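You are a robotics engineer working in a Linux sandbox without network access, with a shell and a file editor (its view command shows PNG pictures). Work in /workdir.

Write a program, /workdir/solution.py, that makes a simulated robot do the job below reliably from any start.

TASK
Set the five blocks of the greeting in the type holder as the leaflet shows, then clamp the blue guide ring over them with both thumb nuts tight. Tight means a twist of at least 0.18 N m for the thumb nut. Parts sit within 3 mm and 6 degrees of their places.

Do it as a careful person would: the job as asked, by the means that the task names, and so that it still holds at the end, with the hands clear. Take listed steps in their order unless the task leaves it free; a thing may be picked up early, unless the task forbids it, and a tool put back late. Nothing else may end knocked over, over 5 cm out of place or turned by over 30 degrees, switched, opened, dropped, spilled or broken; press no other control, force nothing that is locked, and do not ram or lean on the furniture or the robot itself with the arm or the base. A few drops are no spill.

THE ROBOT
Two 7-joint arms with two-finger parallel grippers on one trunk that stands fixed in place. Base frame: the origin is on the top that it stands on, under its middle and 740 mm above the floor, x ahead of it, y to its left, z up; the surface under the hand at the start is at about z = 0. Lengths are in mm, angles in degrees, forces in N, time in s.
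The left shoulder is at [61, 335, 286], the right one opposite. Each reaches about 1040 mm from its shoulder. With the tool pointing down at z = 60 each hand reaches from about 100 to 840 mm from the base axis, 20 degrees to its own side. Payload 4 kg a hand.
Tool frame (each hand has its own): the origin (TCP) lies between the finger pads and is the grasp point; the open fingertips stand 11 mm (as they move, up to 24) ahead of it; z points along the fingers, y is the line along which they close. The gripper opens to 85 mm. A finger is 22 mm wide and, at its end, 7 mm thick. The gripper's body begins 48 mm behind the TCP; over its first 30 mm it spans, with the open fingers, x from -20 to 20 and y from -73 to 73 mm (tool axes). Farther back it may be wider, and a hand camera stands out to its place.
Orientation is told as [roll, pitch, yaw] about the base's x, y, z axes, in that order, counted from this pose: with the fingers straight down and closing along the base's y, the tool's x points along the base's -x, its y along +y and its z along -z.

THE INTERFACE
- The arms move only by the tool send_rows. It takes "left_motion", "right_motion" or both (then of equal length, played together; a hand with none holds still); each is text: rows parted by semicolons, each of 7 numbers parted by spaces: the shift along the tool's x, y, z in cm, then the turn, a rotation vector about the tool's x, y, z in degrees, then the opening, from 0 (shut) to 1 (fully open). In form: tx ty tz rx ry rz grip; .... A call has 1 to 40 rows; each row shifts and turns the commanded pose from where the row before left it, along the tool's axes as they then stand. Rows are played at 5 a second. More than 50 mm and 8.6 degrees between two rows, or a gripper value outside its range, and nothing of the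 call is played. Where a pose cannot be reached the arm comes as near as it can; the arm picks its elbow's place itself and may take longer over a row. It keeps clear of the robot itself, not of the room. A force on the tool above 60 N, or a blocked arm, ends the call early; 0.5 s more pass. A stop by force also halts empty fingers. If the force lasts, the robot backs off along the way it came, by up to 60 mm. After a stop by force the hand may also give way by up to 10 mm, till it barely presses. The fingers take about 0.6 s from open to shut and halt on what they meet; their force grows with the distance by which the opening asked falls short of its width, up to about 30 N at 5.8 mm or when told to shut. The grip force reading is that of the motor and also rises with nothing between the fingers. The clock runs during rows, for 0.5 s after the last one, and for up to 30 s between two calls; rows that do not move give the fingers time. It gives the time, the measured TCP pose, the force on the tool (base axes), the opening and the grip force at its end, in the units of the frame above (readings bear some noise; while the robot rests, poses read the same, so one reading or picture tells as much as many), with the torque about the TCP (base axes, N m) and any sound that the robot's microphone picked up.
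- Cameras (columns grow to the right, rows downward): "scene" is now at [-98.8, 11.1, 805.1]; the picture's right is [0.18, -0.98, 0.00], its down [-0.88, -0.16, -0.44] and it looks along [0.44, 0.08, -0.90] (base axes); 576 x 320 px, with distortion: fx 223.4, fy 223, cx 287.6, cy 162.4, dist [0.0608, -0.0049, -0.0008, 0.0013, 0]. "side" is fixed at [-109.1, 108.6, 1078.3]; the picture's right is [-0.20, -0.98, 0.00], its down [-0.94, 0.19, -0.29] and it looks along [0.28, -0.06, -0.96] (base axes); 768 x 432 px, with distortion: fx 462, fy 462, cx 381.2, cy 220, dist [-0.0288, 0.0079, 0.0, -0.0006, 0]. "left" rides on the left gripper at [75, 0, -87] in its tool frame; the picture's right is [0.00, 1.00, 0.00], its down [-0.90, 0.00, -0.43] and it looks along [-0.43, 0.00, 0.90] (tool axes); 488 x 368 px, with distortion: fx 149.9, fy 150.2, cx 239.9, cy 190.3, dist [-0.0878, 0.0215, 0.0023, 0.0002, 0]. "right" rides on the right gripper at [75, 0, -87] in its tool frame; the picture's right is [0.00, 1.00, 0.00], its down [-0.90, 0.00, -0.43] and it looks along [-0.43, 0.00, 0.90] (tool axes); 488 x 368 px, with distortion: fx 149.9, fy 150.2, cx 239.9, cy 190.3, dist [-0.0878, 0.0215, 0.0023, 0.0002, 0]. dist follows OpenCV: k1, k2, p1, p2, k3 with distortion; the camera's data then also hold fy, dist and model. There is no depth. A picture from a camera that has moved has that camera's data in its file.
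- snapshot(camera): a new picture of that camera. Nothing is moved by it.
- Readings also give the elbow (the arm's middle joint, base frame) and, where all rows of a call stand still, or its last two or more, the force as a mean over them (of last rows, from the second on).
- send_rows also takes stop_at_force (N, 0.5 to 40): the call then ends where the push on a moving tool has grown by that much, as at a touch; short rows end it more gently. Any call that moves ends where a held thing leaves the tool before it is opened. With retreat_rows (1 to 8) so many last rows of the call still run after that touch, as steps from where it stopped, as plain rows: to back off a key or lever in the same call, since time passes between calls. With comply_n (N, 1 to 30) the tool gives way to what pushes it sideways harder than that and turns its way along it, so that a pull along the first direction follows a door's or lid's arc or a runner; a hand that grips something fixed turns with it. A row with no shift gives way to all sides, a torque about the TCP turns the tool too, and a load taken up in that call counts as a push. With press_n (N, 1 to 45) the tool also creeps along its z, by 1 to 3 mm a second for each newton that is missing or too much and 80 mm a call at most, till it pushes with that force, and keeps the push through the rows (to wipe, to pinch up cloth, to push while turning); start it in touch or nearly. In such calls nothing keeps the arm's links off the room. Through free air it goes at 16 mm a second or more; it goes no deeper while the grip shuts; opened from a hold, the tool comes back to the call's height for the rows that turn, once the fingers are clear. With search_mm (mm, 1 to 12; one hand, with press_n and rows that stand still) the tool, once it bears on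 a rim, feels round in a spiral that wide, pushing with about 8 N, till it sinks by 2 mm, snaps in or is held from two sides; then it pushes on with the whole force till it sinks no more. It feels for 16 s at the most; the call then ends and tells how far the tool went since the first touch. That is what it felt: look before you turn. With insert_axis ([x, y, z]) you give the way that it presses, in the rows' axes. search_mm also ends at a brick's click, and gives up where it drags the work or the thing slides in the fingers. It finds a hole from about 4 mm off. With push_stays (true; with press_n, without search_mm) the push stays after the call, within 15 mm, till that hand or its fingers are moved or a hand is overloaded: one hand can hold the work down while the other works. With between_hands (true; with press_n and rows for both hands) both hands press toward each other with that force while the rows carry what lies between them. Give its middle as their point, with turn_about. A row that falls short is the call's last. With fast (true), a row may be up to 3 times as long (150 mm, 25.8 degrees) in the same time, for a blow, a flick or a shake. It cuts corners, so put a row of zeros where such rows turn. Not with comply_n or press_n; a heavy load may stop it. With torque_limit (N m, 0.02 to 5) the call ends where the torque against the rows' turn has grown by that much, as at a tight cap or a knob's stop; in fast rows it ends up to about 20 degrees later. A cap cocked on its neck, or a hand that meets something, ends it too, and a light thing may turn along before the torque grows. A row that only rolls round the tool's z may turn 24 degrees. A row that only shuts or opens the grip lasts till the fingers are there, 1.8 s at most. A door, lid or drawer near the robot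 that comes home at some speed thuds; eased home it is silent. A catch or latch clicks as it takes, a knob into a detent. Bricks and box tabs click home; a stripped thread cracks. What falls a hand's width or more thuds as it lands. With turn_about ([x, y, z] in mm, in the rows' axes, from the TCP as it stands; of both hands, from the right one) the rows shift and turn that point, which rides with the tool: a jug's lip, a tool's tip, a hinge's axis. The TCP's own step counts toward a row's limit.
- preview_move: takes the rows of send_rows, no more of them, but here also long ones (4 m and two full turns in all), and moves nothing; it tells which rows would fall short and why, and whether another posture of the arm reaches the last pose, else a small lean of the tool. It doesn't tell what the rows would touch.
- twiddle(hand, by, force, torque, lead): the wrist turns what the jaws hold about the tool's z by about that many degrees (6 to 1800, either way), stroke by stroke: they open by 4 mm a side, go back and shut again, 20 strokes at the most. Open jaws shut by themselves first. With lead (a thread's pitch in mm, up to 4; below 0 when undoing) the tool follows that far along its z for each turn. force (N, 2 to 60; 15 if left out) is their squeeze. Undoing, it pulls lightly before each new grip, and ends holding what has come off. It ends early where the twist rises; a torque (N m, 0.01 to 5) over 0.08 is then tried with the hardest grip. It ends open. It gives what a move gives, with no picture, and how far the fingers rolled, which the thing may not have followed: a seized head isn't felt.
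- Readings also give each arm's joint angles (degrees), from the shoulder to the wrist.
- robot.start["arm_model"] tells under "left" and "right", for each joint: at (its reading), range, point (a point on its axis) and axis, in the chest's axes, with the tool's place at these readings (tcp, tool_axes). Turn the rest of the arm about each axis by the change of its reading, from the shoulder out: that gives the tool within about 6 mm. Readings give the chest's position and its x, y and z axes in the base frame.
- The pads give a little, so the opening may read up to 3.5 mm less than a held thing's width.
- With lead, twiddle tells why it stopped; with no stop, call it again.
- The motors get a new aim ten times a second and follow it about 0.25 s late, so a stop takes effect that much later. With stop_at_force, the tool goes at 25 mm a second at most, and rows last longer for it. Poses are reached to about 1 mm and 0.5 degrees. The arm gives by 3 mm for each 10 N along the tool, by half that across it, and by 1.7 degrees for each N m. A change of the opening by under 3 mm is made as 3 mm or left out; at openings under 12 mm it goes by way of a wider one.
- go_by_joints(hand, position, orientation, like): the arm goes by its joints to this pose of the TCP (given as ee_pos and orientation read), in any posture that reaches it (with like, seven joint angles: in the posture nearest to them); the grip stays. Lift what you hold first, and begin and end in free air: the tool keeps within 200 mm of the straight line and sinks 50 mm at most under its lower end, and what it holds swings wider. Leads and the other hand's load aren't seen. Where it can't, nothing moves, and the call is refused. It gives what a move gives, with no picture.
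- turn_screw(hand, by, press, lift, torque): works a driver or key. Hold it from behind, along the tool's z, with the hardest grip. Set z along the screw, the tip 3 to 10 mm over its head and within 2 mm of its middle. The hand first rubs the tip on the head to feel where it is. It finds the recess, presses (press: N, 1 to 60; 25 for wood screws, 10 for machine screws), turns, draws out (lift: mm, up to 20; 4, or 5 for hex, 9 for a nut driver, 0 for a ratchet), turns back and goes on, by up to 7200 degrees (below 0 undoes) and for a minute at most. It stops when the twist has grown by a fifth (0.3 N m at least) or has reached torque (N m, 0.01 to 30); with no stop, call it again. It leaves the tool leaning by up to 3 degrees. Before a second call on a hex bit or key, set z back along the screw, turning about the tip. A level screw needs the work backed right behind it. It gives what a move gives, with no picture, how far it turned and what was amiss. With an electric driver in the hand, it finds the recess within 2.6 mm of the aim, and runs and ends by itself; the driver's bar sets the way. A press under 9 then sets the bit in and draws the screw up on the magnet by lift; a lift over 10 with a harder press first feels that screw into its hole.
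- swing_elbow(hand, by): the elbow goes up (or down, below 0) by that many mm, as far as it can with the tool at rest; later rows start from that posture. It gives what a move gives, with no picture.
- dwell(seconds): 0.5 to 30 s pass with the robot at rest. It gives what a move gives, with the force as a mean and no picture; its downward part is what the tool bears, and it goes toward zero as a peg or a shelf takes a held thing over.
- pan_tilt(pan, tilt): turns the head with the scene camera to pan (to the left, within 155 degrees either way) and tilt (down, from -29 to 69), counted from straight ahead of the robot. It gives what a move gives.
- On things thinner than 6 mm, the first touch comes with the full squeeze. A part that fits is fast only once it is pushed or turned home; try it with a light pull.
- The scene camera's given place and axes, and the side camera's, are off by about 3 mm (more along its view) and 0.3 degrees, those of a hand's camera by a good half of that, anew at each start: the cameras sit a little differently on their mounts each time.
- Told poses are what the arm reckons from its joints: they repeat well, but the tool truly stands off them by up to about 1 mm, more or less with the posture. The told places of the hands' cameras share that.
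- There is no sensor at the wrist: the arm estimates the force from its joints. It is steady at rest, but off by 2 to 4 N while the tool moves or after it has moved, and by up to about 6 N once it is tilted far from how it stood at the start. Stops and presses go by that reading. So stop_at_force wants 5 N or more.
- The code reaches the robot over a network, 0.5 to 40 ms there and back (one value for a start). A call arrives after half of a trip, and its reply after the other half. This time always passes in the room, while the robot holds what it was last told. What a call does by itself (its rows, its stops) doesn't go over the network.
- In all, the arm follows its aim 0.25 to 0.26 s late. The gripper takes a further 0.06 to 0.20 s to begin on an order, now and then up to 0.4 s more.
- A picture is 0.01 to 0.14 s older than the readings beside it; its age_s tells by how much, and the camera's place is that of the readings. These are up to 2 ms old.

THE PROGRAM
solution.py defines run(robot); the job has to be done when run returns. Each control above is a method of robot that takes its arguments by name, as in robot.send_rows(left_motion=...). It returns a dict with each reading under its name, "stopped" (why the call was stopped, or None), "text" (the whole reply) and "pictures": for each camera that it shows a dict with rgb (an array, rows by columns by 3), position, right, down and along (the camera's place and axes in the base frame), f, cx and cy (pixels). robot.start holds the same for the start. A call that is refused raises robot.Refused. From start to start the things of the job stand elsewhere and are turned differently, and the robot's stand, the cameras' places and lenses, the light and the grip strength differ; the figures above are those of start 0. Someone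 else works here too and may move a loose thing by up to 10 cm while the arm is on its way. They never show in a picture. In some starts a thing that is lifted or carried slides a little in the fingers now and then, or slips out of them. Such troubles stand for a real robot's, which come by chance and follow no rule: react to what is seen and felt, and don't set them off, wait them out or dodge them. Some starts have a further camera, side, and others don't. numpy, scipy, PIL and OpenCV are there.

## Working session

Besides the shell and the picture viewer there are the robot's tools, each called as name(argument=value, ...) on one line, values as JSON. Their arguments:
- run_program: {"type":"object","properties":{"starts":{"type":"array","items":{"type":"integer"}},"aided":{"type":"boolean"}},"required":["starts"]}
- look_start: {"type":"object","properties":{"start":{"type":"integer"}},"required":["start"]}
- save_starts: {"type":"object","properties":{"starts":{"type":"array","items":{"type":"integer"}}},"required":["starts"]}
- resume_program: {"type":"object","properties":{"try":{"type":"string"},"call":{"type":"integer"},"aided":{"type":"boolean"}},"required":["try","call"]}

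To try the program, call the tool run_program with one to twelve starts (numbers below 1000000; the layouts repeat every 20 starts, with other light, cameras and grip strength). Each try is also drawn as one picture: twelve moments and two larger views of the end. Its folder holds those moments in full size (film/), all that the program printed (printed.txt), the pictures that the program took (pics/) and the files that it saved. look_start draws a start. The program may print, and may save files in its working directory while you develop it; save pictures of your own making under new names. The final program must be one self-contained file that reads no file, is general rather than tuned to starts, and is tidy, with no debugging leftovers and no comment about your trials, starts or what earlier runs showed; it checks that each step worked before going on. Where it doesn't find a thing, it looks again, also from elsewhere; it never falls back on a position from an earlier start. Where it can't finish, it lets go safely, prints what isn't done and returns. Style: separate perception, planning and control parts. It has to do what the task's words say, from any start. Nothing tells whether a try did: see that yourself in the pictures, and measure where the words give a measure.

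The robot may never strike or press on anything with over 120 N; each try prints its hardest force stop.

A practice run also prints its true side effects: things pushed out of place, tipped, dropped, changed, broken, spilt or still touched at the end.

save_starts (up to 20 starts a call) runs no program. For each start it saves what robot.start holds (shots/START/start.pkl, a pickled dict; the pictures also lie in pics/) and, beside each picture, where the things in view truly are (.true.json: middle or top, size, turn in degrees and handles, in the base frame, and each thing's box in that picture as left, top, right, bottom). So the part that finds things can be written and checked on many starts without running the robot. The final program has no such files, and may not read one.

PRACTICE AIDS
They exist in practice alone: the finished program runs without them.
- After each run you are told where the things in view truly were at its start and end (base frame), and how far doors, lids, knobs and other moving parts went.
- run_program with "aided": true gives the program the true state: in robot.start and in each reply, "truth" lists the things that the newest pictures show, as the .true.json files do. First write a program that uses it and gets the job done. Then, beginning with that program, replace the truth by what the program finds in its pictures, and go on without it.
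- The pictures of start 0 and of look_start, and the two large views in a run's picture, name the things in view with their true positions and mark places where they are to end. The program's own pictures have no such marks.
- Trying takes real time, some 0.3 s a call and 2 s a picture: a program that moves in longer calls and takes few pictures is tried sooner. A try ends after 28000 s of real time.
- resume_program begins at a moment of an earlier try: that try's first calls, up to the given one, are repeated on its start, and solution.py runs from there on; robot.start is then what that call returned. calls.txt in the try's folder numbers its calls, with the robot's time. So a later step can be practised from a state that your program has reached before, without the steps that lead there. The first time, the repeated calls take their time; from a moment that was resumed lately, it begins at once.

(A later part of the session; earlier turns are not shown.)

```bash
cd /workdir; cat src/a_base.py src/b_view.py
```

```text
"""Set a greeting in a type holder, lay the guide ring over it and screw down both thumb nuts.

The file has four parts: what is known of the things and the robot, perception, planning and
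control. Lengths are in mm, angles in degrees, forces in N; places are in the base frame.
"""
import copy
import itertools
from dataclasses import dataclass
from functools import cached_property, lru_cache, partial

import cv2
import numpy as np
from scipy import ndimage
from scipy.spatial import ConvexHull, cKDTree
from scipy.spatial.transform import Rotation
from scipy.special import ndtr

# ======================================================================================
# The things and the robot
# ======================================================================================

PLATE = (156.0, 92.0)           # the holder's plate; its long side is the holder's x
PLATE_TOP = 14.0
POCKET_FLOOR = 6.0
POCKET_PLAY = 0.45              # between the set type and each wall of the pocket
STUD_X, STUD_TOP = 60.0, 44.0
COLLAR_RADIUS, COLLAR_TOP = 12.0, 24.0

BLOCK_WIDTH, BLOCK_HEIGHT = 14.0, 23.0
BLOCK_LENGTH = {"a": 18.0, "have": 36.0, "heart": 23.0, "day": 31.0, "lovely": 54.0}
SLOTS = {"a": (-18.0, 14.0), "have": (9.0, 14.0), "heart": (-15.5, -14.0), "day": (11.5, -14.0), "lovely": (0.0, 0.0)}    # in the leaflet's order

RING_OUTER, RING_INNER, RING_THICK = 45.0, 35.0, 6.0
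TAB_END, TAB_WIDTH, HOLE_RADIUS = 74.0, 28.0, 3.2
REST_TOP = 12.0
REST_BARS = [(np.array([x, 0.0, 6.0]), np.array(half)) for x, half in ((26, (4.0, 50.0, 6.0)), (-26, (4.0, 50.0, 6.0)), (0, (26.0, 7.0, 6.0)))]

NUT_RADIUS, NUT_HEIGHT, NUT_HEAD, NUT_BORE = 12.9, 15.0, 8.5, 3.25
THREAD_PITCH, TIGHT_TORQUE = 1.0, 0.3

SMALL = (*BLOCK_LENGTH, "nut")

ARM_AXIS = {"left": np.array([60.0, 330.0]), "right": np.array([60.0, -330.0])}
SHOULDER_Z, WRIST_TO_TCP = 286.0, 309.5
FULL_OPENING = 85.0
CAMERA_AT = np.array([75.0, 0.0, -87.0])
TOOL_DOWN = np.diag([-1.0, 1.0, -1.0])
UP = np.array([0.0, 0.0, 1.0])
CORNER_SIGNS = np.array(list(itertools.product((-1.0, 1.0), repeat=3)))


def wrap(angle, period=360.0):
    return (angle + period / 2) % period - period / 2


def heading(angle):
    return np.array([np.cos(np.radians(angle)), np.sin(np.radians(angle)), 0.0])


def bearing(vector):
    return float(np.degrees(np.arctan2(vector[1], vector[0])))


def turn(vector):
    """Rotation matrix of a rotation vector."""
    return cv2.Rodrigues(np.radians(np.asarray(vector, float)))[0]


def turn_vector(matrix):
    return Rotation.from_matrix(matrix).as_rotvec(degrees=True)


def apart(a, b):
    """Distance of two points as seen from above."""
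    return float(np.hypot(a[0] - b[0], a[1] - b[1]))


class Pose:
    """A rigid placement: origin p, and axes as the columns of R."""

    def __init__(self, p=(0.0, 0.0, 0.0), R=None):
        self.p = np.array(p, float)
        self.R = np.eye(3) if R is None else np.array(R, float)

    @staticmethod
    def level(p, yaw):
        return Pose(p, turn(UP * yaw))

    @staticmethod
    def tool(p, yaw, lean=(0.0, 0.0, 0.0)):
        """A tool that points down, then leans by a level rotation vector."""
        return Pose(p, turn(lean) @ turn(UP * yaw) @ TOOL_DOWN)

    def __matmul__(self, other):
        return Pose(self.p + self.R @ other.p, self.R @ other.R)

    def __call__(self, points):
        return np.asarray(points, float) @ self.R.T + self.p

    def inverse(self):
        return Pose(-self.R.T @ self.p, self.R.T)

    def shifted(self, by):
        return Pose(self.p + by, self.R)

    def nudged(self, step):
        """Shifted by step[:3] and turned about the own origin by step[3:], in the parent's axes."""
        return Pose(self.p + step[:3], turn(step[3:]) @ self.R)

    def step_to(self, other):
        return np.r_[other.p - self.p, turn_vector(other.R @ self.R.T)]

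    @property
    def yaw(self):
        return bearing(self.R[:, 0])

    @property
    def tilt(self):
        return float(np.degrees(np.arccos(np.clip(self.R[2, 2], -1, 1))))

    def yaw_and_lean(self):
        """The arguments that Pose.tool makes this orientation from."""
        axis = np.cross(-UP, self.R[:, 2])
        size = np.linalg.norm(axis)
        lean = axis / max(size, 1e-9) * np.degrees(np.arctan2(size, -self.R[2, 2]))
        return bearing((turn(-lean) @ self.R @ TOOL_DOWN)[:, 0]), lean


def half_size(kind):
    """Half the extent of a block or nut. Their origins are in their middles; a block's x is its length, its z the printed face."""
    if kind == "nut":
        return np.array([NUT_RADIUS, NUT_RADIUS, NUT_HEIGHT / 2])
    return np.array([BLOCK_LENGTH[kind], BLOCK_WIDTH, BLOCK_HEIGHT]) / 2


def corners(kind):
    """Points whose hull is the outline of a block or nut."""
    if kind == "nut":
        return np.array([heading(a) + UP * s for a in range(0, 360, 20) for s in (1, -1)]) * half_size(kind)
    return CORNER_SIGNS * half_size(kind)


def hulls(kind):
    """Point sets whose hulls cover a block, a nut or the ring. The ring's origin is in its upper face."""
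    if kind != "ring":
        return [corners(kind)]
    disc = [RING_OUTER * heading(a) - UP * z for a in range(0, 360, 20) for z in (0, RING_THICK)]
    return [np.array(disc), (CORNER_SIGNS - UP) * [TAB_END, TAB_WIDTH / 2, RING_THICK / 2]]


def finger_reach(opening):
    """How far the fingertips stand ahead of the TCP."""
    return -32.6 + np.sqrt(57.0 ** 2 - (opening / 2 - 5.8) ** 2)


# ======================================================================================
# Perception: pictures, and fitting the edges of a known shape to them
# ======================================================================================

TABLE_COLOUR = np.array([72.0, 100.0, 107.0], np.float32)


def balanced(rgb):
    """The picture with its colours scaled so that the table has its usual colour."""
    smooth = cv2.GaussianBlur(rgb, (0, 0), 2.0)[::3, ::3].reshape(-1, 3)
    red, green, blue = smooth.T
    table = smooth[(green - red > 0.085 * (green + red + 20)) & (blue < 1.35 * green) & (blue > 0.8 * green)]
    return rgb * (TABLE_COLOUR / np.median(table, 0)) if len(table) > 200 else rgb


class View:
    """A picture with its camera. For a hand's camera it also holds the tool's pose."""

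    def __init__(self, picture, tool=None, opening=None):
        self.rgb = balanced(np.asarray(picture["rgb"], np.float32))
        self.told = Pose(picture["position"], np.array([picture[k] for k in ("right", "down", "along")]).T)
        self.camera = self.told
        self.focal = np.array([picture["f"], picture.get("fy", picture["f"])], float)
        self.middle = np.array([picture["cx"], picture["cy"]], float)
        self.dist = np.array(picture.get("dist", np.zeros(5)), float)
        self.tool, self.opening = tool, opening
        self.blind = np.zeros(self.rgb.shape[:2], np.uint8)

    @cached_property
    def masks(self):
        red, green, blue = np.moveaxis(cv2.GaussianBlur(self.rgb, (0, 0), 0.8), -1, 0)
        greenish = green - red > 0.065 * (green + red + 20)
        deep_blue = (blue > 1.28 * green + 3) & (blue > 1.5 * red + 8)
        warm = red - blue > 0.05 * (red + blue + 20)
        grey = ~greenish & ~deep_blue & ~warm
        masks = {"table": greenish & (blue < 1.26 * green) & (blue > red), "blue": deep_blue, "warm": warm,
                 "brass": (red - blue > 0.36 * (red + blue + 20)) & (green > 0.62 * red),
                 "paper": grey & (green > 105), "dark": grey & (green < 115),
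                 "print": ndimage.binary_dilation(warm | deep_blue, iterations=2)}
        return {name: mask.astype(np.float32) for name, mask in masks.items()}

    def mask_at(self, name, points):
        """How much of a colour the picture shows at these points; none outside the picture."""
        pixels = self.project(points)
        shown = ndimage.map_coordinates(self.masks[name], [pixels[..., 1], pixels[..., 0]], order=1)
        return shown * self.within(pixels, 0)

    def remount(self, mount):
        """Apply a correction of the camera's place on the hand (shift and turn in the tool's axes)."""
        self.camera = self.told.nudged(np.r_[self.tool.R @ mount[:3], self.tool.R @ mount[3:]])
        return self

    def project(self, points):
        q = (np.asarray(points, float) - self.camera.p) @ self.camera.R
        depth = np.maximum(q[..., 2], 1e-3)
        x, y = q[..., 0] / depth, q[..., 1] / depth
        k1, k2, p1, p2, k3 = self.dist
        r = np.minimum(x * x + y * y, 6.0)
        gain = 1 + r * (k1 + r * (k2 + r * k3))
        bent = [x * gain + 2 * p1 * x * y + p2 * (r + 2 * x * x), y * gain + p1 * (r + 2 * y * y) + 2 * p2 * x * y]
        return np.stack(bent, -1) * self.focal + self.middle

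    def rays(self, pixels):
        pixels = np.asarray(pixels, float)
        flat = ((pixels - self.middle) / self.focal).reshape(-1, 1, 2)
        xy = cv2.undistortPointsIter(flat, np.eye(3), self.dist, None, None, (cv2.TERM_CRITERIA_COUNT, 20, 0))
        xy = xy.reshape(pixels.shape)
        return np.concatenate([xy, np.ones_like(xy[..., :1])], -1) @ self.camera.R.T

    def on_level(self, pixels, z):
        rays = self.rays(pixels)
        return self.camera.p + rays * ((z - self.camera.p[2]) / np.minimum(rays[..., 2:], -1e-6))

    def sample(self, pixels):
        pixels = np.asarray(pixels, np.float32)
        return cv2.remap(self.rgb, pixels[..., 0], pixels[..., 1], cv2.INTER_CUBIC, borderMode=cv2.BORDER_REPLICATE)

    def within(self, pixels, border=2):
        size = np.array(self.rgb.shape[1::-1]) - 1
        return np.all((pixels >= border) & (pixels <= size - border), -1)

    def shadow(self, hulls):
        """The pixels that the convex hulls of some point sets cover."""
        mask = np.zeros_like(self.blind)
        for points in hulls:
            if np.all((points - self.camera.p) @ self.camera.R[:, 2] > 10):
                cv2.fillConvexPoly(mask, cv2.convexHull(np.round(self.project(points)).astype(np.int32)), 1)
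        return mask

    def hide(self, hulls):
        """Mark what a held thing keeps the camera from seeing."""
        self.blind = cv2.dilate(self.shadow(hulls), np.ones((7, 7), np.uint8))

    def uncovered(self):
        view = copy.copy(self)
        view.blind = np.zeros_like(self.blind)
        return view

    def sees(self, points, margin=2.0):
        """Which points lie in the picture and are not hidden by the camera's own gripper or its load."""
        points = np.asarray(points, float)
        pixels = self.project(points)
        seen = self.within(pixels) & (ndimage.map_coordinates(self.blind, [pixels[..., 1], pixels[..., 0]], order=0) == 0)
        if self.tool is not None:
            seen &= ~self.behind_gripper(points, margin)
        return seen

    def behind_gripper(self, points, margin):
        to_tool = self.tool.inverse()
        eye, local = to_tool(self.camera.p), to_tool(points)
        hidden = np.zeros(local.shape[:-1], bool)
        for low, high in gripper_boxes(self.opening):
            hidden |= crosses_box(eye, local, low - margin, high + margin)
        return hidden


def gripper_boxes(opening):
    """Boxes in the tool's frame that hold the fingers, their links and the gripper's body."""
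    half, tip = opening / 2, finger_reach(opening)
    boxes = [([-38, -45, -150], [38, 45, -72]), ([-20, -40, -72], [20, 40, -46])]
    for low, high in (([-11, half, tip - 38], [11, half + 7.5, tip]),
                      ([-14, half + 1, tip - 52], [14, half + 30, tip - 36]),
                      ([-20, min(half, 12), -80], [20, max(half + 31, 52), tip - 48])):
        boxes += [(low, high), ([low[0], -high[1], low[2]], [high[0], -low[1], high[2]])]
    return [(np.array(low, float), np.array(high, float)) for low, high in boxes]


def crosses_box(eye, points, low, high):
    """Whether the lines from the eye to the points pass through an axis-parallel box."""
    way = points - eye
    way = np.where(np.abs(way) < 1e-9, 1e-9, way)
    a, b = (low - eye) / way, (high - eye) / way
    enter, leave = np.minimum(a, b).max(-1), np.maximum(a, b).min(-1)
    return (enter < leave) & (enter < 1) & (leave > 0)


@dataclass
class Edges:
    """Points on a shape's level edges with their outward normals, and the mix of red, green and
    blue that is higher inside the edge than outside."""
    points: np.ndarray
    normals: np.ndarray
    mix: np.ndarray

    @staticmethod
    def line(a, b, normal, mix, spacing=3.0):
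        count = max(2, int(np.linalg.norm(np.subtract(b, a)) / spacing) + 1)
        return Edges(np.linspace(a, b, count), np.tile(np.array(normal, float), (count, 1)), np.tile(mix, (count, 1)))

    @staticmethod
    def circle(centre, radius, mix, spacing=2.5):
        """A negative radius makes a hole."""
        count = max(12, int(2 * np.pi * abs(radius) / spacing))
        out = np.array([heading(a) for a in np.arange(count) * 360.0 / count])
        return Edges(centre + abs(radius) * out, np.sign(radius) * out, np.tile(mix, (count, 1)))

    @staticmethod
    def rectangle(length, width, z, mix, corner, spacing=3.0):
        a, b = length / 2, width / 2
        sides = []
        for s in (1, -1):
            sides.append(Edges.line((corner - a, s * b, z), (a - corner, s * b, z), (0, s, 0), mix, spacing))
            sides.append(Edges.line((s * a, corner - b, z), (s * a, b - corner, z), (s, 0, 0), mix, spacing))
        return Edges.join(sides)

    @staticmethod
    def join(parts):
        return Edges(*(np.vstack([getattr(e, k) for e in parts]) for k in ("points", "normals", "mix")))

    def only(self, keep):
        return Edges(self.points[keep], self.normals[keep], self.mix[keep])

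    def facing(self, eye):
        """Tangent of the angle at which the eye looks onto the wall under each edge point."""
        sight = eye - self.points
        return (sight * self.normals).sum(1) / np.maximum(sight[:, 2], 1.0)


@dataclass
class EdgeHits:
    """Where the points of a shape's edges were found in a view."""
    view: View
    points: np.ndarray
    pixels: np.ndarray
    normals: np.ndarray
    weights: np.ndarray
    sought: int

    def misses(self, pose):
        return ((self.view.project(pose(self.points)) - self.pixels) * self.normals).sum(1)


def find_edges(view, shape, pose, reach):
    """Search up to `reach` pixels across each visible edge point for the strongest fitting step."""
    edges = shape(pose.inverse()(view.camera.p))
    edges = edges.only(view.sees(pose(edges.points)))
    if len(edges.points) == 0:
        return EdgeHits(view, edges.points, np.zeros((0, 2)), np.zeros((0, 2)), np.zeros(0), 0)
    at = view.project(pose(edges.points))
    along = view.project(pose(edges.points + 0.1 * np.cross(UP, edges.normals))) - at
    along /= np.linalg.norm(along, axis=1, keepdims=True) + 1e-12
    across = along[:, ::-1] * [1, -1]
    outward = view.project(pose(edges.points + 0.1 * edges.normals)) - at
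    across *= np.sign((across * outward).sum(1, keepdims=True))
    step, pad = 0.25, 8
    offsets = np.arange(-round(reach / step) - pad, round(reach / step) + pad + 1) * step
    line = at[:, None] + across[:, None] * offsets[:, None]
    colour = np.mean([view.sample(line + k * along[:, None]) for k in (-1, 0, 1)], 0)
    profile = np.einsum("nkc,nc->nk", colour, edges.mix)
    fall = -ndimage.gaussian_filter1d(profile, 0.55 / step, axis=1, order=1)[:, pad:-pad] / step
    offsets = offsets[pad:-pad]
    peak = np.argmax(fall * (1 - 0.4 * (offsets / reach) ** 2), 1)
    rows = np.arange(len(peak))
    for _ in range(3):
        peak = np.clip(peak, 1, len(offsets) - 2)
        before, here, after = (fall[rows, peak + k] for k in (-1, 0, 1))
        peak = peak + (after > here) - (before > here)
    peak = np.clip(peak, 1, len(offsets) - 2)
    before, here, after = (fall[rows, peak + k] for k in (-1, 0, 1))
    good = (here >= before) & (here >= after) & (here > 2.5)
    offset = offsets[peak] + step * 0.5 * (after - before) / np.maximum(2 * here - before - after, 1e-6)
    pixels = at + across * offset[:, None]
    return EdgeHits(view, edges.points[good], pixels[good], across[good], np.minimum(here[good] / 8, 1), len(at))


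def solve(residuals, size, steps=4):
    """Robust Gauss-Newton from zero. `residuals` gives (data, prior) in units of their scatter."""
    x = np.zeros(size)
    for _ in range(steps):
        data, prior = residuals(x)
        now = np.r_[data, prior]
        slopes = np.array([np.r_[residuals(x + 0.01 * e)] - now for e in np.eye(size)]).T / 0.01
        weight = np.r_[1 / np.sqrt(1 + (data / 1.5) ** 2), np.ones(len(prior))]
        x = x - np.linalg.lstsq(slopes * weight[:, None], now * weight, rcond=None)[0]
    return x


ON_TABLE = np.array([30.0, 30.0, 0.3, 0.05, 0.05, 30.0])     # how freely a fit may shift and turn a thing
EDGE_SCATTER = 0.3                                            # pixels


@dataclass
class Fit:
    pose: Pose
    share: float        # of the visible edge points, those that lie where the pose puts them
    count: int
    spread: float       # of those points across their main direction, in mm

    @property
    def is_sure(self):
        return self.share > 0.6 and self.count > 50 and self.spread > 20


def fit_edges(views, shape, pose, freedom=ON_TABLE, reaches=(6, 3, 1.5, 1.5)):
    start = pose
    for reach in reaches:
        hits = [find_edges(view, shape, pose, reach) for view in views]
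        scatter = max(EDGE_SCATTER, reach / 5)

        def residuals(x):
            moved = pose.nudged(x)
            return np.concatenate([h.misses(moved) * h.weights for h in hits]) / scatter, start.step_to(moved) / freedom

        pose = pose.nudged(solve(residuals, 6))
    close = np.vstack([h.points[np.abs(h.misses(pose)) < 0.7] for h in hits])
    spread = np.sqrt(max(np.linalg.eigvalsh(np.cov(close[:, :2].T))[0], 0.0)) if len(close) > 3 else 0.0
    return Fit(pose, len(close) / max(1, sum(h.sought for h in hits)), len(close), spread)


def fit_mount(views, shape, pose):
    """Find how the camera really sits on the hand, from views of one thing with the hand turned differently."""
    mount, start = np.zeros(6), pose
    mount_freedom = np.array([2.0, 2.0, 2.0, 0.15, 0.15, 0.05])
    for reach in (6, 3, 1.5, 1.5):
        hits = [find_edges(view.remount(mount), shape, pose, reach) for view in views]
        scatter = max(EDGE_SCATTER, reach / 5)

        def residuals(x):
            moved = pose.nudged(x[:6])
            for view in views:
                view.remount(mount + x[6:])
            return (np.concatenate([h.misses(moved) * h.weights for h in hits]) / scatter,
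                    np.r_[start.step_to(moved) / ON_TABLE, (mount + x[6:]) / mount_freedom])

        x = solve(residuals, 12)
        pose, mount = pose.nudged(x[:6]), mount + x[6:]
    for view in views:
        view.remount(mount)
    return mount, fit_edges(views, shape, pose, reaches=(1.5,))


NOT_TEAL = np.array([1.0, -0.8, -0.2])
BRIGHT = np.array([0.34, 0.33, 0.33])
BLUE = np.array([-0.3, -0.7, 1.0])
PAPER = np.array([1.0, -0.4, 0.0])
PLATE_POINTS = np.array([(x, y, PLATE_TOP) for x in (-65, -35, 0, 35, 65) for y in (-33, 33)], float)
RING_POINTS = np.array([(RING_OUTER + RING_INNER) / 2 * heading(a) for a in range(0, 360, 30)])


def holder_shape(eye, ringed=False):
    """The plate's outline as it stands against the table, and the collars unless the ring hides them."""
    top, foot = (Edges.rectangle(*PLATE, z, NOT_TEAL, 9.0) for z in (PLATE_TOP, 0.0))
    rim = Edges.join([top.only(top.facing(eye) < 0.02), foot.only(foot.facing(eye) > (0.1 if ringed else np.inf))])

    def sight_at(z):
        return rim.points + (eye - rim.points) * ((z - rim.points[:, 2]) / (eye[2] - rim.points[:, 2]))[:, None]

    hidden = np.zeros(len(rim.points), bool)
    for z in (COLLAR_TOP, COLLAR_TOP + RING_THICK, STUD_TOP) if ringed else (COLLAR_TOP,):
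        x, y, _ = np.abs(sight_at(z)).T
        hidden |= np.hypot(x - STUD_X, y) < COLLAR_RADIUS + 3.5
        if ringed and z < STUD_TOP:
            hidden |= (np.hypot(x, y) < RING_OUTER + 3) | ((x < TAB_END + 3) & (y < TAB_WIDTH / 2 + 3))
    collars = [Edges.circle(np.array([x, 0.0, COLLAR_TOP]), COLLAR_RADIUS, BRIGHT, 2.0) for x in (STUD_X, -STUD_X)]
    return Edges.join([rim.only(~hidden)] + ([] if ringed else collars))


def ring_shape(eye):
    """The ring's origin is in its upper face."""
    outer = Edges.circle(np.zeros(3), RING_OUTER, BLUE)
    parts = [outer.only(np.abs(outer.points[:, 1]) > TAB_WIDTH / 2 + 3), Edges.circle(np.zeros(3), -RING_INNER, BLUE)]
    for s in (1, -1):
        parts.append(Edges.line((s * TAB_END, -8, 0), (s * TAB_END, 8, 0), (s, 0, 0), BLUE, 2.0))
        for y in (TAB_WIDTH / 2, -TAB_WIDTH / 2):
            parts.append(Edges.line((s * 47, y, 0), (s * 68, y, 0), (0, np.sign(y), 0), BLUE, 2.0))
    edges = Edges.join(parts)
    holes = [Edges.circle(np.array([s * STUD_X, 0.0, 0.0]), -HOLE_RADIUS, BLUE, 1.3) for s in (1, -1)]
    return Edges.join([edges.only(edges.facing(eye) < 0.02)] + holes)
```

```bash
cd /workdir; cat src/c_block.py src/d_scene.py
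```

```text
# ======================================================================================
# Perception: blocks and nuts, by drawing the part and comparing the drawing with the picture
# ======================================================================================

GLYPH_STEP = 0.5
GLYPH_SHADES = " .+#"
GLYPHS = {
    "a": """
|              |
|    .......   |
|  .+##++++#+  |
| .+###+...#+. |
| .###+.   ..  |
| .####.       |
| .####++..    |
| .####++##+.  |
| .####..+###+ |
| .###+  .####.|
| .####   +###.|
| +####. .+###.|
|.+####+++###+ |
|.+++++.+++++. |
""",
    "have": """
|                                                     .... |
|                                                    +###+ |
|                                                   .####. |
|                                                   .####  |
|                                                   .####  |
|                                                   .####  |
|    ....      ...         .      ......       ......####  |
|  .+###++.  .+##.  ..++++++.  +####+###.    .+###+++####  |
| +###++###. .+##.   .+####+  +####. .+#+.  .+###++++####  |
|.###+  +###. .+#.   .+###+   +###.   .++.  .###+.  .####  |
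|+###.  ####+  +#+. .+####.  .####.        .+###+.  .+###  |
|+###+.+####+  .+#+..+###+   .####+....   ..+###+....####  |
|.+##++######.  .++++####.   .#####++++++...+###+...+####  |
|......+#####.   ++++###+    .+###+++####+..+###+...+####. |
|       ####+.   .######.    .+###...+####..+###+...+####  |
|      .####+    .+####+      ####. .+####...###+.  .###+  |
|      +###+      .####.     .####+..+####. .####. .+####  |
|.+++++###+       .###+      .####+++####+..+####+..+####+ |
|.++++++++         .#+       .+++++++++++.  ++++++...+++#+.|
|   .               .                ...        ..         |
|                                                          |
|                                                          |
|                                                          |
|                                                          |
""",
    "heart": """
|    ..+++.       ..++...    |
|   .+#####++.   .+######+   |
|  .#########+  +#########+  |
|  ###########+++##########. |
| +########################+ |
| +#########################.|
| +#########################.|
| +#########################.|
| .########################+ |
|  +#######################. |
|   +#####################+  |
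|   .####################+   |
|     +#################+    |
|      +###############+     |
|       +############+.      |
|        .##########+        |
|         .+#######+         |
|           +#####.          |
|            +###.           |
|             +#+            |
|             .+.            |
|                            |
""",
    "day": """
|                                              |
|                               ......         |
|                              .+###++.        |
|                              .+####.         |
|                               +###+          |
|                               +###+          |
|                               +###+          |
| ....   ......     ........    +####+....     |
|.++++. .++##++.  .+#######+.  .+####+++##+.   |
|.+##+. .+####++..+####+.+##+. .+###+..+####.  |
| .+++.  +####+..+####+   .+.   +###+   .####. |
|  +++. .+###+.  +####.         +###+    +###+ |
|  .+#+..####+   .####++...    .+###+    +###+ |
|  .+##+####+.   .#####+##++.  .+###+.   +###+ |
|   .+######+    .####+.+####. .+###+.   +###+ |
|   .+#####+.    +####.  +###+..+###+.  .+###+ |
|    .+####+.    .####.  +####..+###+.  .+###. |
|    .+####.     +####+..+####..+####.  +###+. |
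|     .+##+.    .+#####+#####++++####+++###+.  |
|      +##+     .++++++++##++..++###++###++.   |
|      .+#.                     ..........     |
|      .+#+                                    |
|       .++. ...                               |
|        +++++++                               |
|        .++###+                               |
|         ..+..                                |
""",
    "lovely": """
|                                                                        |
|                 ....                                              ...  |
|                +###+.                                            ++#++.|
|               .+###+.                                           .+####.|
|                +###.                                             +###+ |
|                +###.                                             +###+ |
|               .+###.                                             +###+ |
| ...   ......  .+###.       ..      ...     .         ......      +###+ |
|.+#+. .++####+..+###.   .+#+##++   .+#+.   .+####+. .+######+..  .+###+ |
|.##+.  .#####+..+###.  .+###++##+. .+#+.   .#####+..+###++####+. .+###+ |
| .#+   .####+. .+###.  +###. .###+  .#+.   .####+  +###+..+###+. .+###+ |
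|  ++.  +####.. .+###. .####. .####.  +#+   +####. .+###+..+####. .+###+.|
|  ++. .+###+.. .+###. .####+.+####+  .#+  .####+  .####+..+####+..+###+ |
|  .++..####... .+###. .+####+#####.  .++. +###+.  .####+..+####+..+###+ |
|   ++++###+... .+###.  ...++.+####.   .+++####.   .####+..+####+..+###+ |
|   .+#####.    .+###.         ####.    +#####+     +###+  .####+..+###+ |
|    +####+.    .+###.        .####.    .#####.     +###+  .####.  +###+ |
|    .####.     .+###+        +###+      +###+      .###+..+###+   +###+.|
|     +##+.    .+#####. ...+++###+       .###.       +###++###+.  .#####.|
|     .#+.     .+####+....+++##+.         +#+         .++++++.    .+++++.|
|     .++.      ..        ....                                           |
|      ++.   ..                                                          |
|      .++.  ++                                                          |
|       .++.+#+.                                                         |
|        +####+.                                                         |
|         ++++.                                                          |
""",
}

PIXEL_BLUR = 0.75
FACES = [(axis, sign) for axis in range(3) for sign in (1, -1)]


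def glyph(name, blur):
    """Ink cover of a block's face and a little more, blurred by so many mm."""
    rows = GLYPHS[name].strip("\n").split("\n")
    ink = np.array([[GLYPH_SHADES.index(c) for c in row.strip("|")] for row in rows], np.float32) / 3
    face = np.array([BLOCK_WIDTH, BLOCK_LENGTH[name]]) / GLYPH_STEP
    margins = [(int(m), int(m)) for m in (face - ink.shape) / 2 + 2]
    return ndimage.gaussian_filter(np.pad(ink, margins), blur / GLYPH_STEP)


def shade_steps(place, count):
    """Weights that blend so many shades along a place that runs from -1 to 1."""
    return np.maximum(1 - np.abs((np.clip(place, -1, 1) + 1) / 2 * (count - 1) - np.arange(count)[:, None]), 0)


class Patch:
    """The pixels round a part, in two colour channels in which the ground behind it is blank.
    On a mixed ground, what lies just outside the part's outline is taken to go on behind it."""

    def __init__(self, view, kind, pose, mixed=False, border=4):
        self.view, self.kind = view, kind
        outline = view.project(pose(corners(kind)))
        size = np.array(view.rgb.shape[1::-1]) - 1
        low = np.clip(np.floor(outline.min(0)) - border, 0, size).astype(int)
        high = np.clip(np.ceil(outline.max(0)) + border, 0, size).astype(int)
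        pixels = np.mgrid[low[0]:high[0] + 1, low[1]:high[1] + 1].reshape(2, -1).T
        sides = ConvexHull(outline).equations
        outside = (pixels @ sides[:, :2].T + sides[:, 2]).max(1)
        pixels, outside = pixels[outside < border], outside[outside < border]
        self.usable = (outside < 0).sum() > 40 and (outside > 2.2).sum() > 10
        if not self.usable:
            return
        self.rays = view.rays(pixels)
        self.flat = (self.rays @ view.camera.R)[:, :2] * view.focal[0]
        colour = view.rgb[pixels[:, 1], pixels[:, 0]]
        ground = np.flatnonzero(outside > 2.2)
        blank = np.median(colour[ground], 0) + 1.0
        self.values = colour @ np.linalg.qr(np.c_[blank, [1.0, 0.0, 0.0], [0.0, 1.0, 0.0]])[0][:, 1:]
        self.behind = self.values[ground[cKDTree(pixels[ground]).query(pixels)[1]]] * mixed
        self.strength = np.sqrt((self.values[outside < 0] ** 2).mean())
        self.pixel_size = (pose.p - view.camera.p) @ view.camera.R[:, 2] / view.focal[0]
        if kind in BLOCK_LENGTH:
            self.ink = glyph(kind, 0.6 * PIXEL_BLUR * self.pixel_size)

    def flatten(self, points):
        q = (points - self.view.camera.p) @ self.view.camera.R
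        return q[:, :2] / q[:, 2:] * self.view.focal[0]

    def cover(self, outline):
        """How much of each pixel a convex outline covers."""
        q = self.flatten(outline)
        sides = np.roll(q, -1, 0) - q
        inward = sides[:, ::-1] * [-1, 1] / (np.linalg.norm(sides, axis=1, keepdims=True) + 1e-9)
        inward *= np.sign(inward[0] @ (q.mean(0) - q[0]))
        inside = (self.flat @ inward.T - (q * inward).sum(1)) / PIXEL_BLUR
        if len(q) > 4:
            return ndtr(inside.min(1))
        inside = ndtr(inside)
        return np.maximum(inside[:, 0] + inside[:, 2] - 1, 0) * np.maximum(inside[:, 1] + inside[:, 3] - 1, 0)

    def draw_block(self, pose):
        """Layers whose colours are left open: a few shades on each face, and the marks on top of them."""
        half = half_size(self.kind)
        eye, rays = pose.inverse()(self.view.camera.p), self.rays @ pose.R
        faces, marks = [], []
        for axis, sign in FACES:
            if sign * eye[axis] <= half[axis]:
                continue
            face = np.insert(np.array([(-1.0, -1.0), (1.0, -1.0), (1.0, 1.0), (-1.0, 1.0)]), axis, sign, 1)
            cover = self.cover(pose(face * half))
            towards = np.minimum(sign * rays[:, axis], -1e-3) * sign
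            spot = eye + rays * ((sign * half[axis] - eye[axis]) / towards)[:, None]
            along, printed = (2 if axis == 0 else 0), (axis, sign) == (2, 1)
            faces += list(cover * shade_steps(spot[:, along] / half[along], 3 if printed else 2))
            if printed:
                middle = (np.array(self.ink.shape) - 1) / 2
                at = [middle[0] - spot[:, 1] / GLYPH_STEP, middle[1] + spot[:, 0] / GLYPH_STEP]
                marks.append(cover * ndimage.map_coordinates(self.ink, at, order=1))
        return faces, marks

    def draw_nut(self, pose):
        eye = pose.inverse()(self.view.camera.p)
        up, down = UP * NUT_HEIGHT / 2, UP * (NUT_HEIGHT / 2 - NUT_HEAD)
        rim = np.array([heading(bearing(eye) + a) for a in np.arange(-90, 270, 10)])
        reach = np.degrees(np.arccos(min(NUT_RADIUS / max(np.hypot(*eye[:2]), 1e-6), 1.0)))
        near = np.array([heading(bearing(eye) + a) for a in np.linspace(-1, 1, 15) * max(reach, 1.0)])
        far = np.array([heading(bearing(eye) + 180 + a) for a in np.linspace(-1, 1, 23) * (180 - max(reach, 2.0))])
        top = self.cover(pose(NUT_RADIUS * rim + up))
        whole = self.cover(pose(np.vstack([NUT_RADIUS * near + down, NUT_RADIUS * far + up]))) if reach > 3 else top
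        middle, *ends = self.flatten(pose(np.array([up, up + NUT_RADIUS * rim[0], up + NUT_RADIUS * rim[9]])))
        across, along = np.linalg.lstsq(np.transpose(ends - middle), (self.flat - middle).T, rcond=None)[0]
        faces = [*(top * shade_steps(along, 2)), *(np.maximum(whole - top, 0) * shade_steps(across, 4))]
        return faces, [top * np.clip(across, -1, 1), self.cover(pose(NUT_BORE * rim[::2] + up))]

    def residuals(self, pose):
        faces, marks = self.draw_nut(pose) if self.kind == "nut" else self.draw_block(pose)
        layers = np.array(faces + marks).T
        values = self.values - self.behind * (1 - np.sum(faces, 0))[:, None]
        colours = np.linalg.solve(layers.T @ layers + 1e-2 * np.eye(layers.shape[1]), layers.T @ values)
        return values - layers @ colours

    def misfit(self, pose):
        """What the drawing leaves unexplained, as a share of what is there."""
        return float(np.sqrt((self.residuals(pose) ** 2).mean()) / max(self.strength, 1.0))


def fit_part(view, kind, pose, freedom=ON_TABLE, mixed=(False, True), axes=np.eye(3)):
    """Refine the pose of a block or nut, with `freedom` along the given axes. Gives the pose and the misfit."""
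    start, axes = pose, np.kron(np.eye(2), axes)
    for ground in mixed:
        patch = Patch(view, kind, pose, ground)
        if not patch.usable:
            return pose, 1.0
        scatter = 0.12 * patch.strength + 2.0
        pose = pose.nudged(solve(lambda x: (patch.residuals(pose.nudged(x)).ravel() / scatter,
                                            start.step_to(pose.nudged(x)) @ axes / freedom), 6))
    return pose, patch.misfit(pose)


def glyph_guesses(view, centre, radius):
    """(likeness, name, pose) of upright blocks near a point of the plane of their faces, the best first."""
    line = np.arange(-int(radius + 24), int(radius + 24) + 1.0)
    square = np.stack([*np.meshgrid(line, -line), np.zeros((len(line), len(line)))], -1)
    pixels = view.project(centre + square)
    red, green, _ = np.moveaxis(view.sample(pixels), -1, 0)
    redness = np.maximum((red - green) / (red + green + 20), 0.05).astype(np.float32)
    redness += np.random.default_rng(0).normal(0, 0.01, redness.shape).astype(np.float32)
    blur = 0.8 * np.linalg.norm(centre - view.camera.p) / view.focal[0]
    inks = {name: cv2.resize(glyph(name, blur), None, fx=GLYPH_STEP, fy=GLYPH_STEP, interpolation=cv2.INTER_AREA) for name in GLYPHS}
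    best, middle = {}, (len(line) - 1) / 2
    for yaw in np.arange(0.0, 180.0, 7.5):
        turned = cv2.warpAffine(redness, cv2.getRotationMatrix2D((middle, middle), -yaw, 1.0), redness.shape, borderMode=cv2.BORDER_REFLECT)
        for name, ink in inks.items():
            for flip in (0, 2):
                likeness = cv2.matchTemplate(turned, np.rot90(ink, flip).copy(), cv2.TM_CCOEFF_NORMED)
                rows, columns = np.indices(likeness.shape) + (np.array(ink.shape)[:, None, None] - 1) / 2 - middle
                at = np.unravel_index(np.argmax(likeness - (np.hypot(rows, columns) > radius)), likeness.shape)
                if likeness[at] > best.get(name, (0.0,))[0]:
                    place = centre + turn(UP * yaw) @ [columns[at], -rows[at], -BLOCK_HEIGHT / 2]
                    best[name] = (float(likeness[at]), name, Pose.level(place, yaw + 90 * flip))
    return sorted(best.values(), key=lambda guess: -guess[0])


# ======================================================================================
# Perception: finding things on the table
# ======================================================================================

LEAFLET_WIDTH, LEAFLET_HEIGHT, LEAFLET_LEAN, LEAFLET_DEPTH = 420.0, 265.0, 0.5, 193.0
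MAP_LOW, MAP_HIGH = np.array([-120.0, -800.0]), np.array([950.0, 850.0])


def table_map(step):
    """Points of a grid over the table, by x and y."""
    xs, ys = (np.arange(low, high, step) for low, high in zip(MAP_LOW, MAP_HIGH))
    return np.stack([*np.meshgrid(xs, ys, indexing="ij"), np.zeros((len(xs), len(ys)))], -1)


def box_kernel(boxes, yaw, step):
    """A filter over the table map that takes the mean over turned boxes (x from, x to, y from, y to)."""
    reach = int(max(np.hypot(max(-b[0], b[1]), max(-b[2], b[3])) for b in boxes) / step) + 1
    grid = np.stack([*np.meshgrid(*[np.arange(-reach, reach + 1) * step] * 2, indexing="ij")], -1)
    x, y = np.moveaxis(grid @ turn(UP * yaw)[:2, :2], -1, 0)
    inside = sum((x >= b[0]) & (x <= b[1]) & (y >= b[2]) & (y <= b[3]) for b in boxes)
    return (inside / inside.sum()).astype(np.float32)


def best_places(score_at, yaws, grid, count):
    """The highest peaks of a score over the table map and a list of turns."""
    scores = np.array([score_at(yaw) for yaw in yaws])
    best, which = scores.max(0), scores.argmax(0)
    peaks = np.argwhere(best == ndimage.maximum_filter(best, 7))
    peaks = sorted(map(tuple, peaks), key=lambda at: -best[at])[:count]
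    return [(Pose.level(grid[at], yaws[which[at]]), float(best[at])) for at in peaks]


def leaflet_points(xs, heights):
    """Points on the leaflet's face. Its origin is the middle of its foot, and its y points to the wall."""
    return np.array([(x, z * LEAFLET_LEAN, z) for x in xs for z in heights])


def leaflet_score(views, pose):
    """High where the table is seen all round the leaflet's face but never through it, and the face is printed paper."""
    half = LEAFLET_WIDTH / 2
    along = np.linspace(6 - half, half - 6, 22)
    face = np.vstack([leaflet_points(along, (7, 14, 60, 110, 160, 240)), leaflet_points(along[[0, -1]], range(20, 160, 12))])
    foot = np.array([(x, -y, 0) for x in along for y in (5, 12)])
    beside = leaflet_points((-half - 6, -half - 16, half + 6, half + 16), (5, 20, 35, 50, 65, 80))

    def table_at(points):
        return np.max([view.mask_at("table", pose(points)) for view in views], 0).mean()

    def printed(view):
        paper, ink = (view.mask_at(name, pose(face)).mean() for name in ("paper", "print"))
        return min(paper / 0.3, ink / 0.1, 1.0)

    return table_at(foot) + 0.5 * table_at(beside) - 3 * table_at(face) + 0.7 * max(map(printed, views))


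def find_leaflet(views):
    """The leaflet's pose, or None."""
    step, half = 8.0, LEAFLET_WIDTH / 2
    grid = table_map(step)
    table = np.max([view.mask_at("table", grid) for view in views], 0)
    ahead = (grid[..., 0] > 200) & (np.linalg.norm(grid, axis=-1) < 850)

    def score_at(yaw):
        front, back, ends = (cv2.filter2D(table, -1, box_kernel(boxes, yaw, step)) for boxes in (
            [(-half, half, -24, 0)], [(-half, half, 0, 50)], [(-half - 40, -half, 0, 30), (half, half + 40, 0, 30)]))
        return (front + 0.4 * ends - 2 * back) * ahead * (grid @ heading(yaw + 90) > 0)

    found = []
    for pose, _ in best_places(score_at, np.arange(-170.0, -8.0, 3.0), grid, 8):
        score = leaflet_score(views, pose)
        for size in (16, 8, 8, 4, 4, 2, 2):
            for move in (*np.eye(3), *-np.eye(3)):
                tried = pose @ Pose.level((2 * size * move[0], size * move[1], 0), size * move[2] / 4)
                new = leaflet_score(views, tried)
                if new > score:
                    pose, score = tried, new
        found.append((score, pose))
    score, pose = max(found, key=lambda f: f[0])
    return pose if score > 1.45 else None


def guess_holder(view):
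    """Rough poses of dark plates of the holder's size with table round them, the likeliest first."""
    step, (a, b) = 6.0, np.array(PLATE) / 2
    grid = table_map(step) + UP * PLATE_TOP * 0.7
    table, grey = view.mask_at("table", grid), view.mask_at("dark", grid)

    def score_at(yaw):
        inside = cv2.filter2D(grey - table, -1, box_kernel([(-a, a, -b, b)], yaw, step))
        rim = [(-a, a, b, b + 18), (-a, a, -b - 18, -b), (a, a + 18, -b, b), (-a - 18, -a, -b, b)]
        return inside + cv2.filter2D(table - grey, -1, box_kernel(rim, yaw, step))

    return [(pose.shifted(-UP * pose.p[2]), score) for pose, score in best_places(score_at, np.arange(0.0, 180.0, 6.0), grid, 2) if score > 1.0]


@dataclass
class Island:
    """A patch of one colour in a picture."""
    pixels: np.ndarray
    places: np.ndarray      # of its pixels, on a level plane
    area: float             # mm^2
    shore: float            # share of the pixels round it that show the table
    whole: bool             # neither cut by the picture's border nor by the gripper

    @property
    def centre(self):
        return self.places.mean(0)

    @property
    def radius(self):
        return float(np.linalg.norm(self.places - self.centre, axis=1).max())


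def islands(view, colour, z, known=()):
    """The patches of a colour, apart from what lies within the hulls of the known point sets."""
    labels, _ = ndimage.label(view.masks[colour] * (1 - (view.shadow(known) | view.blind)), np.ones((3, 3)))
    found = []
    for number, (rows, columns) in enumerate(ndimage.find_objects(labels), 1):
        window = tuple(slice(max(s.start - 5, 0), s.stop + 5) for s in (rows, columns))
        own = labels[window] == number
        if not 3 <= own.sum() <= 20000:
            continue
        corner = np.array([window[1].start, window[0].start])
        pixels = np.argwhere(own)[:, ::-1] + corner
        if view.rays(pixels)[:, 2].max() > -0.35:
            continue
        places = view.on_level(pixels, z)
        steps = view.on_level(pixels.mean(0) + np.array([[0, 0], [1, 0], [0, 1]]), z)
        area = len(pixels) * abs(np.cross(steps[1] - steps[0], steps[2] - steps[0])[2])
        distance = ndimage.distance_transform_edt(~ndimage.binary_fill_holes(own))
        shore = view.masks["table"][window][(distance > 2) & (distance <= 4)]
        found.append(Island(pixels, places, area, float(shore.mean()) if shore.size else 0.0, bool(view.sees(places, 0.0).all())))
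    return found


def guess_ring(view, z):
    """Rough poses of blue patches of the ring's size."""
    poses = []
    for island in islands(view, "blue", z):
        if island.area > 2200 and 55 < island.radius < 110 and island.shore > 0.2:
            spread = island.places[:, :2] - island.centre[:2]
            poses.append(Pose.level(island.centre, bearing(np.linalg.svd(spread, full_matrices=False)[2][0])))
    return poses


def small_things(view, known=()):
    """Patches of wood or brass that are of a block's or a nut's size and stand on the table."""
    return [island for island in islands(view, "warm", 12.0, known)
            if 70 < island.area < 4500 and island.radius < 70 and island.shore > 0.3]
```

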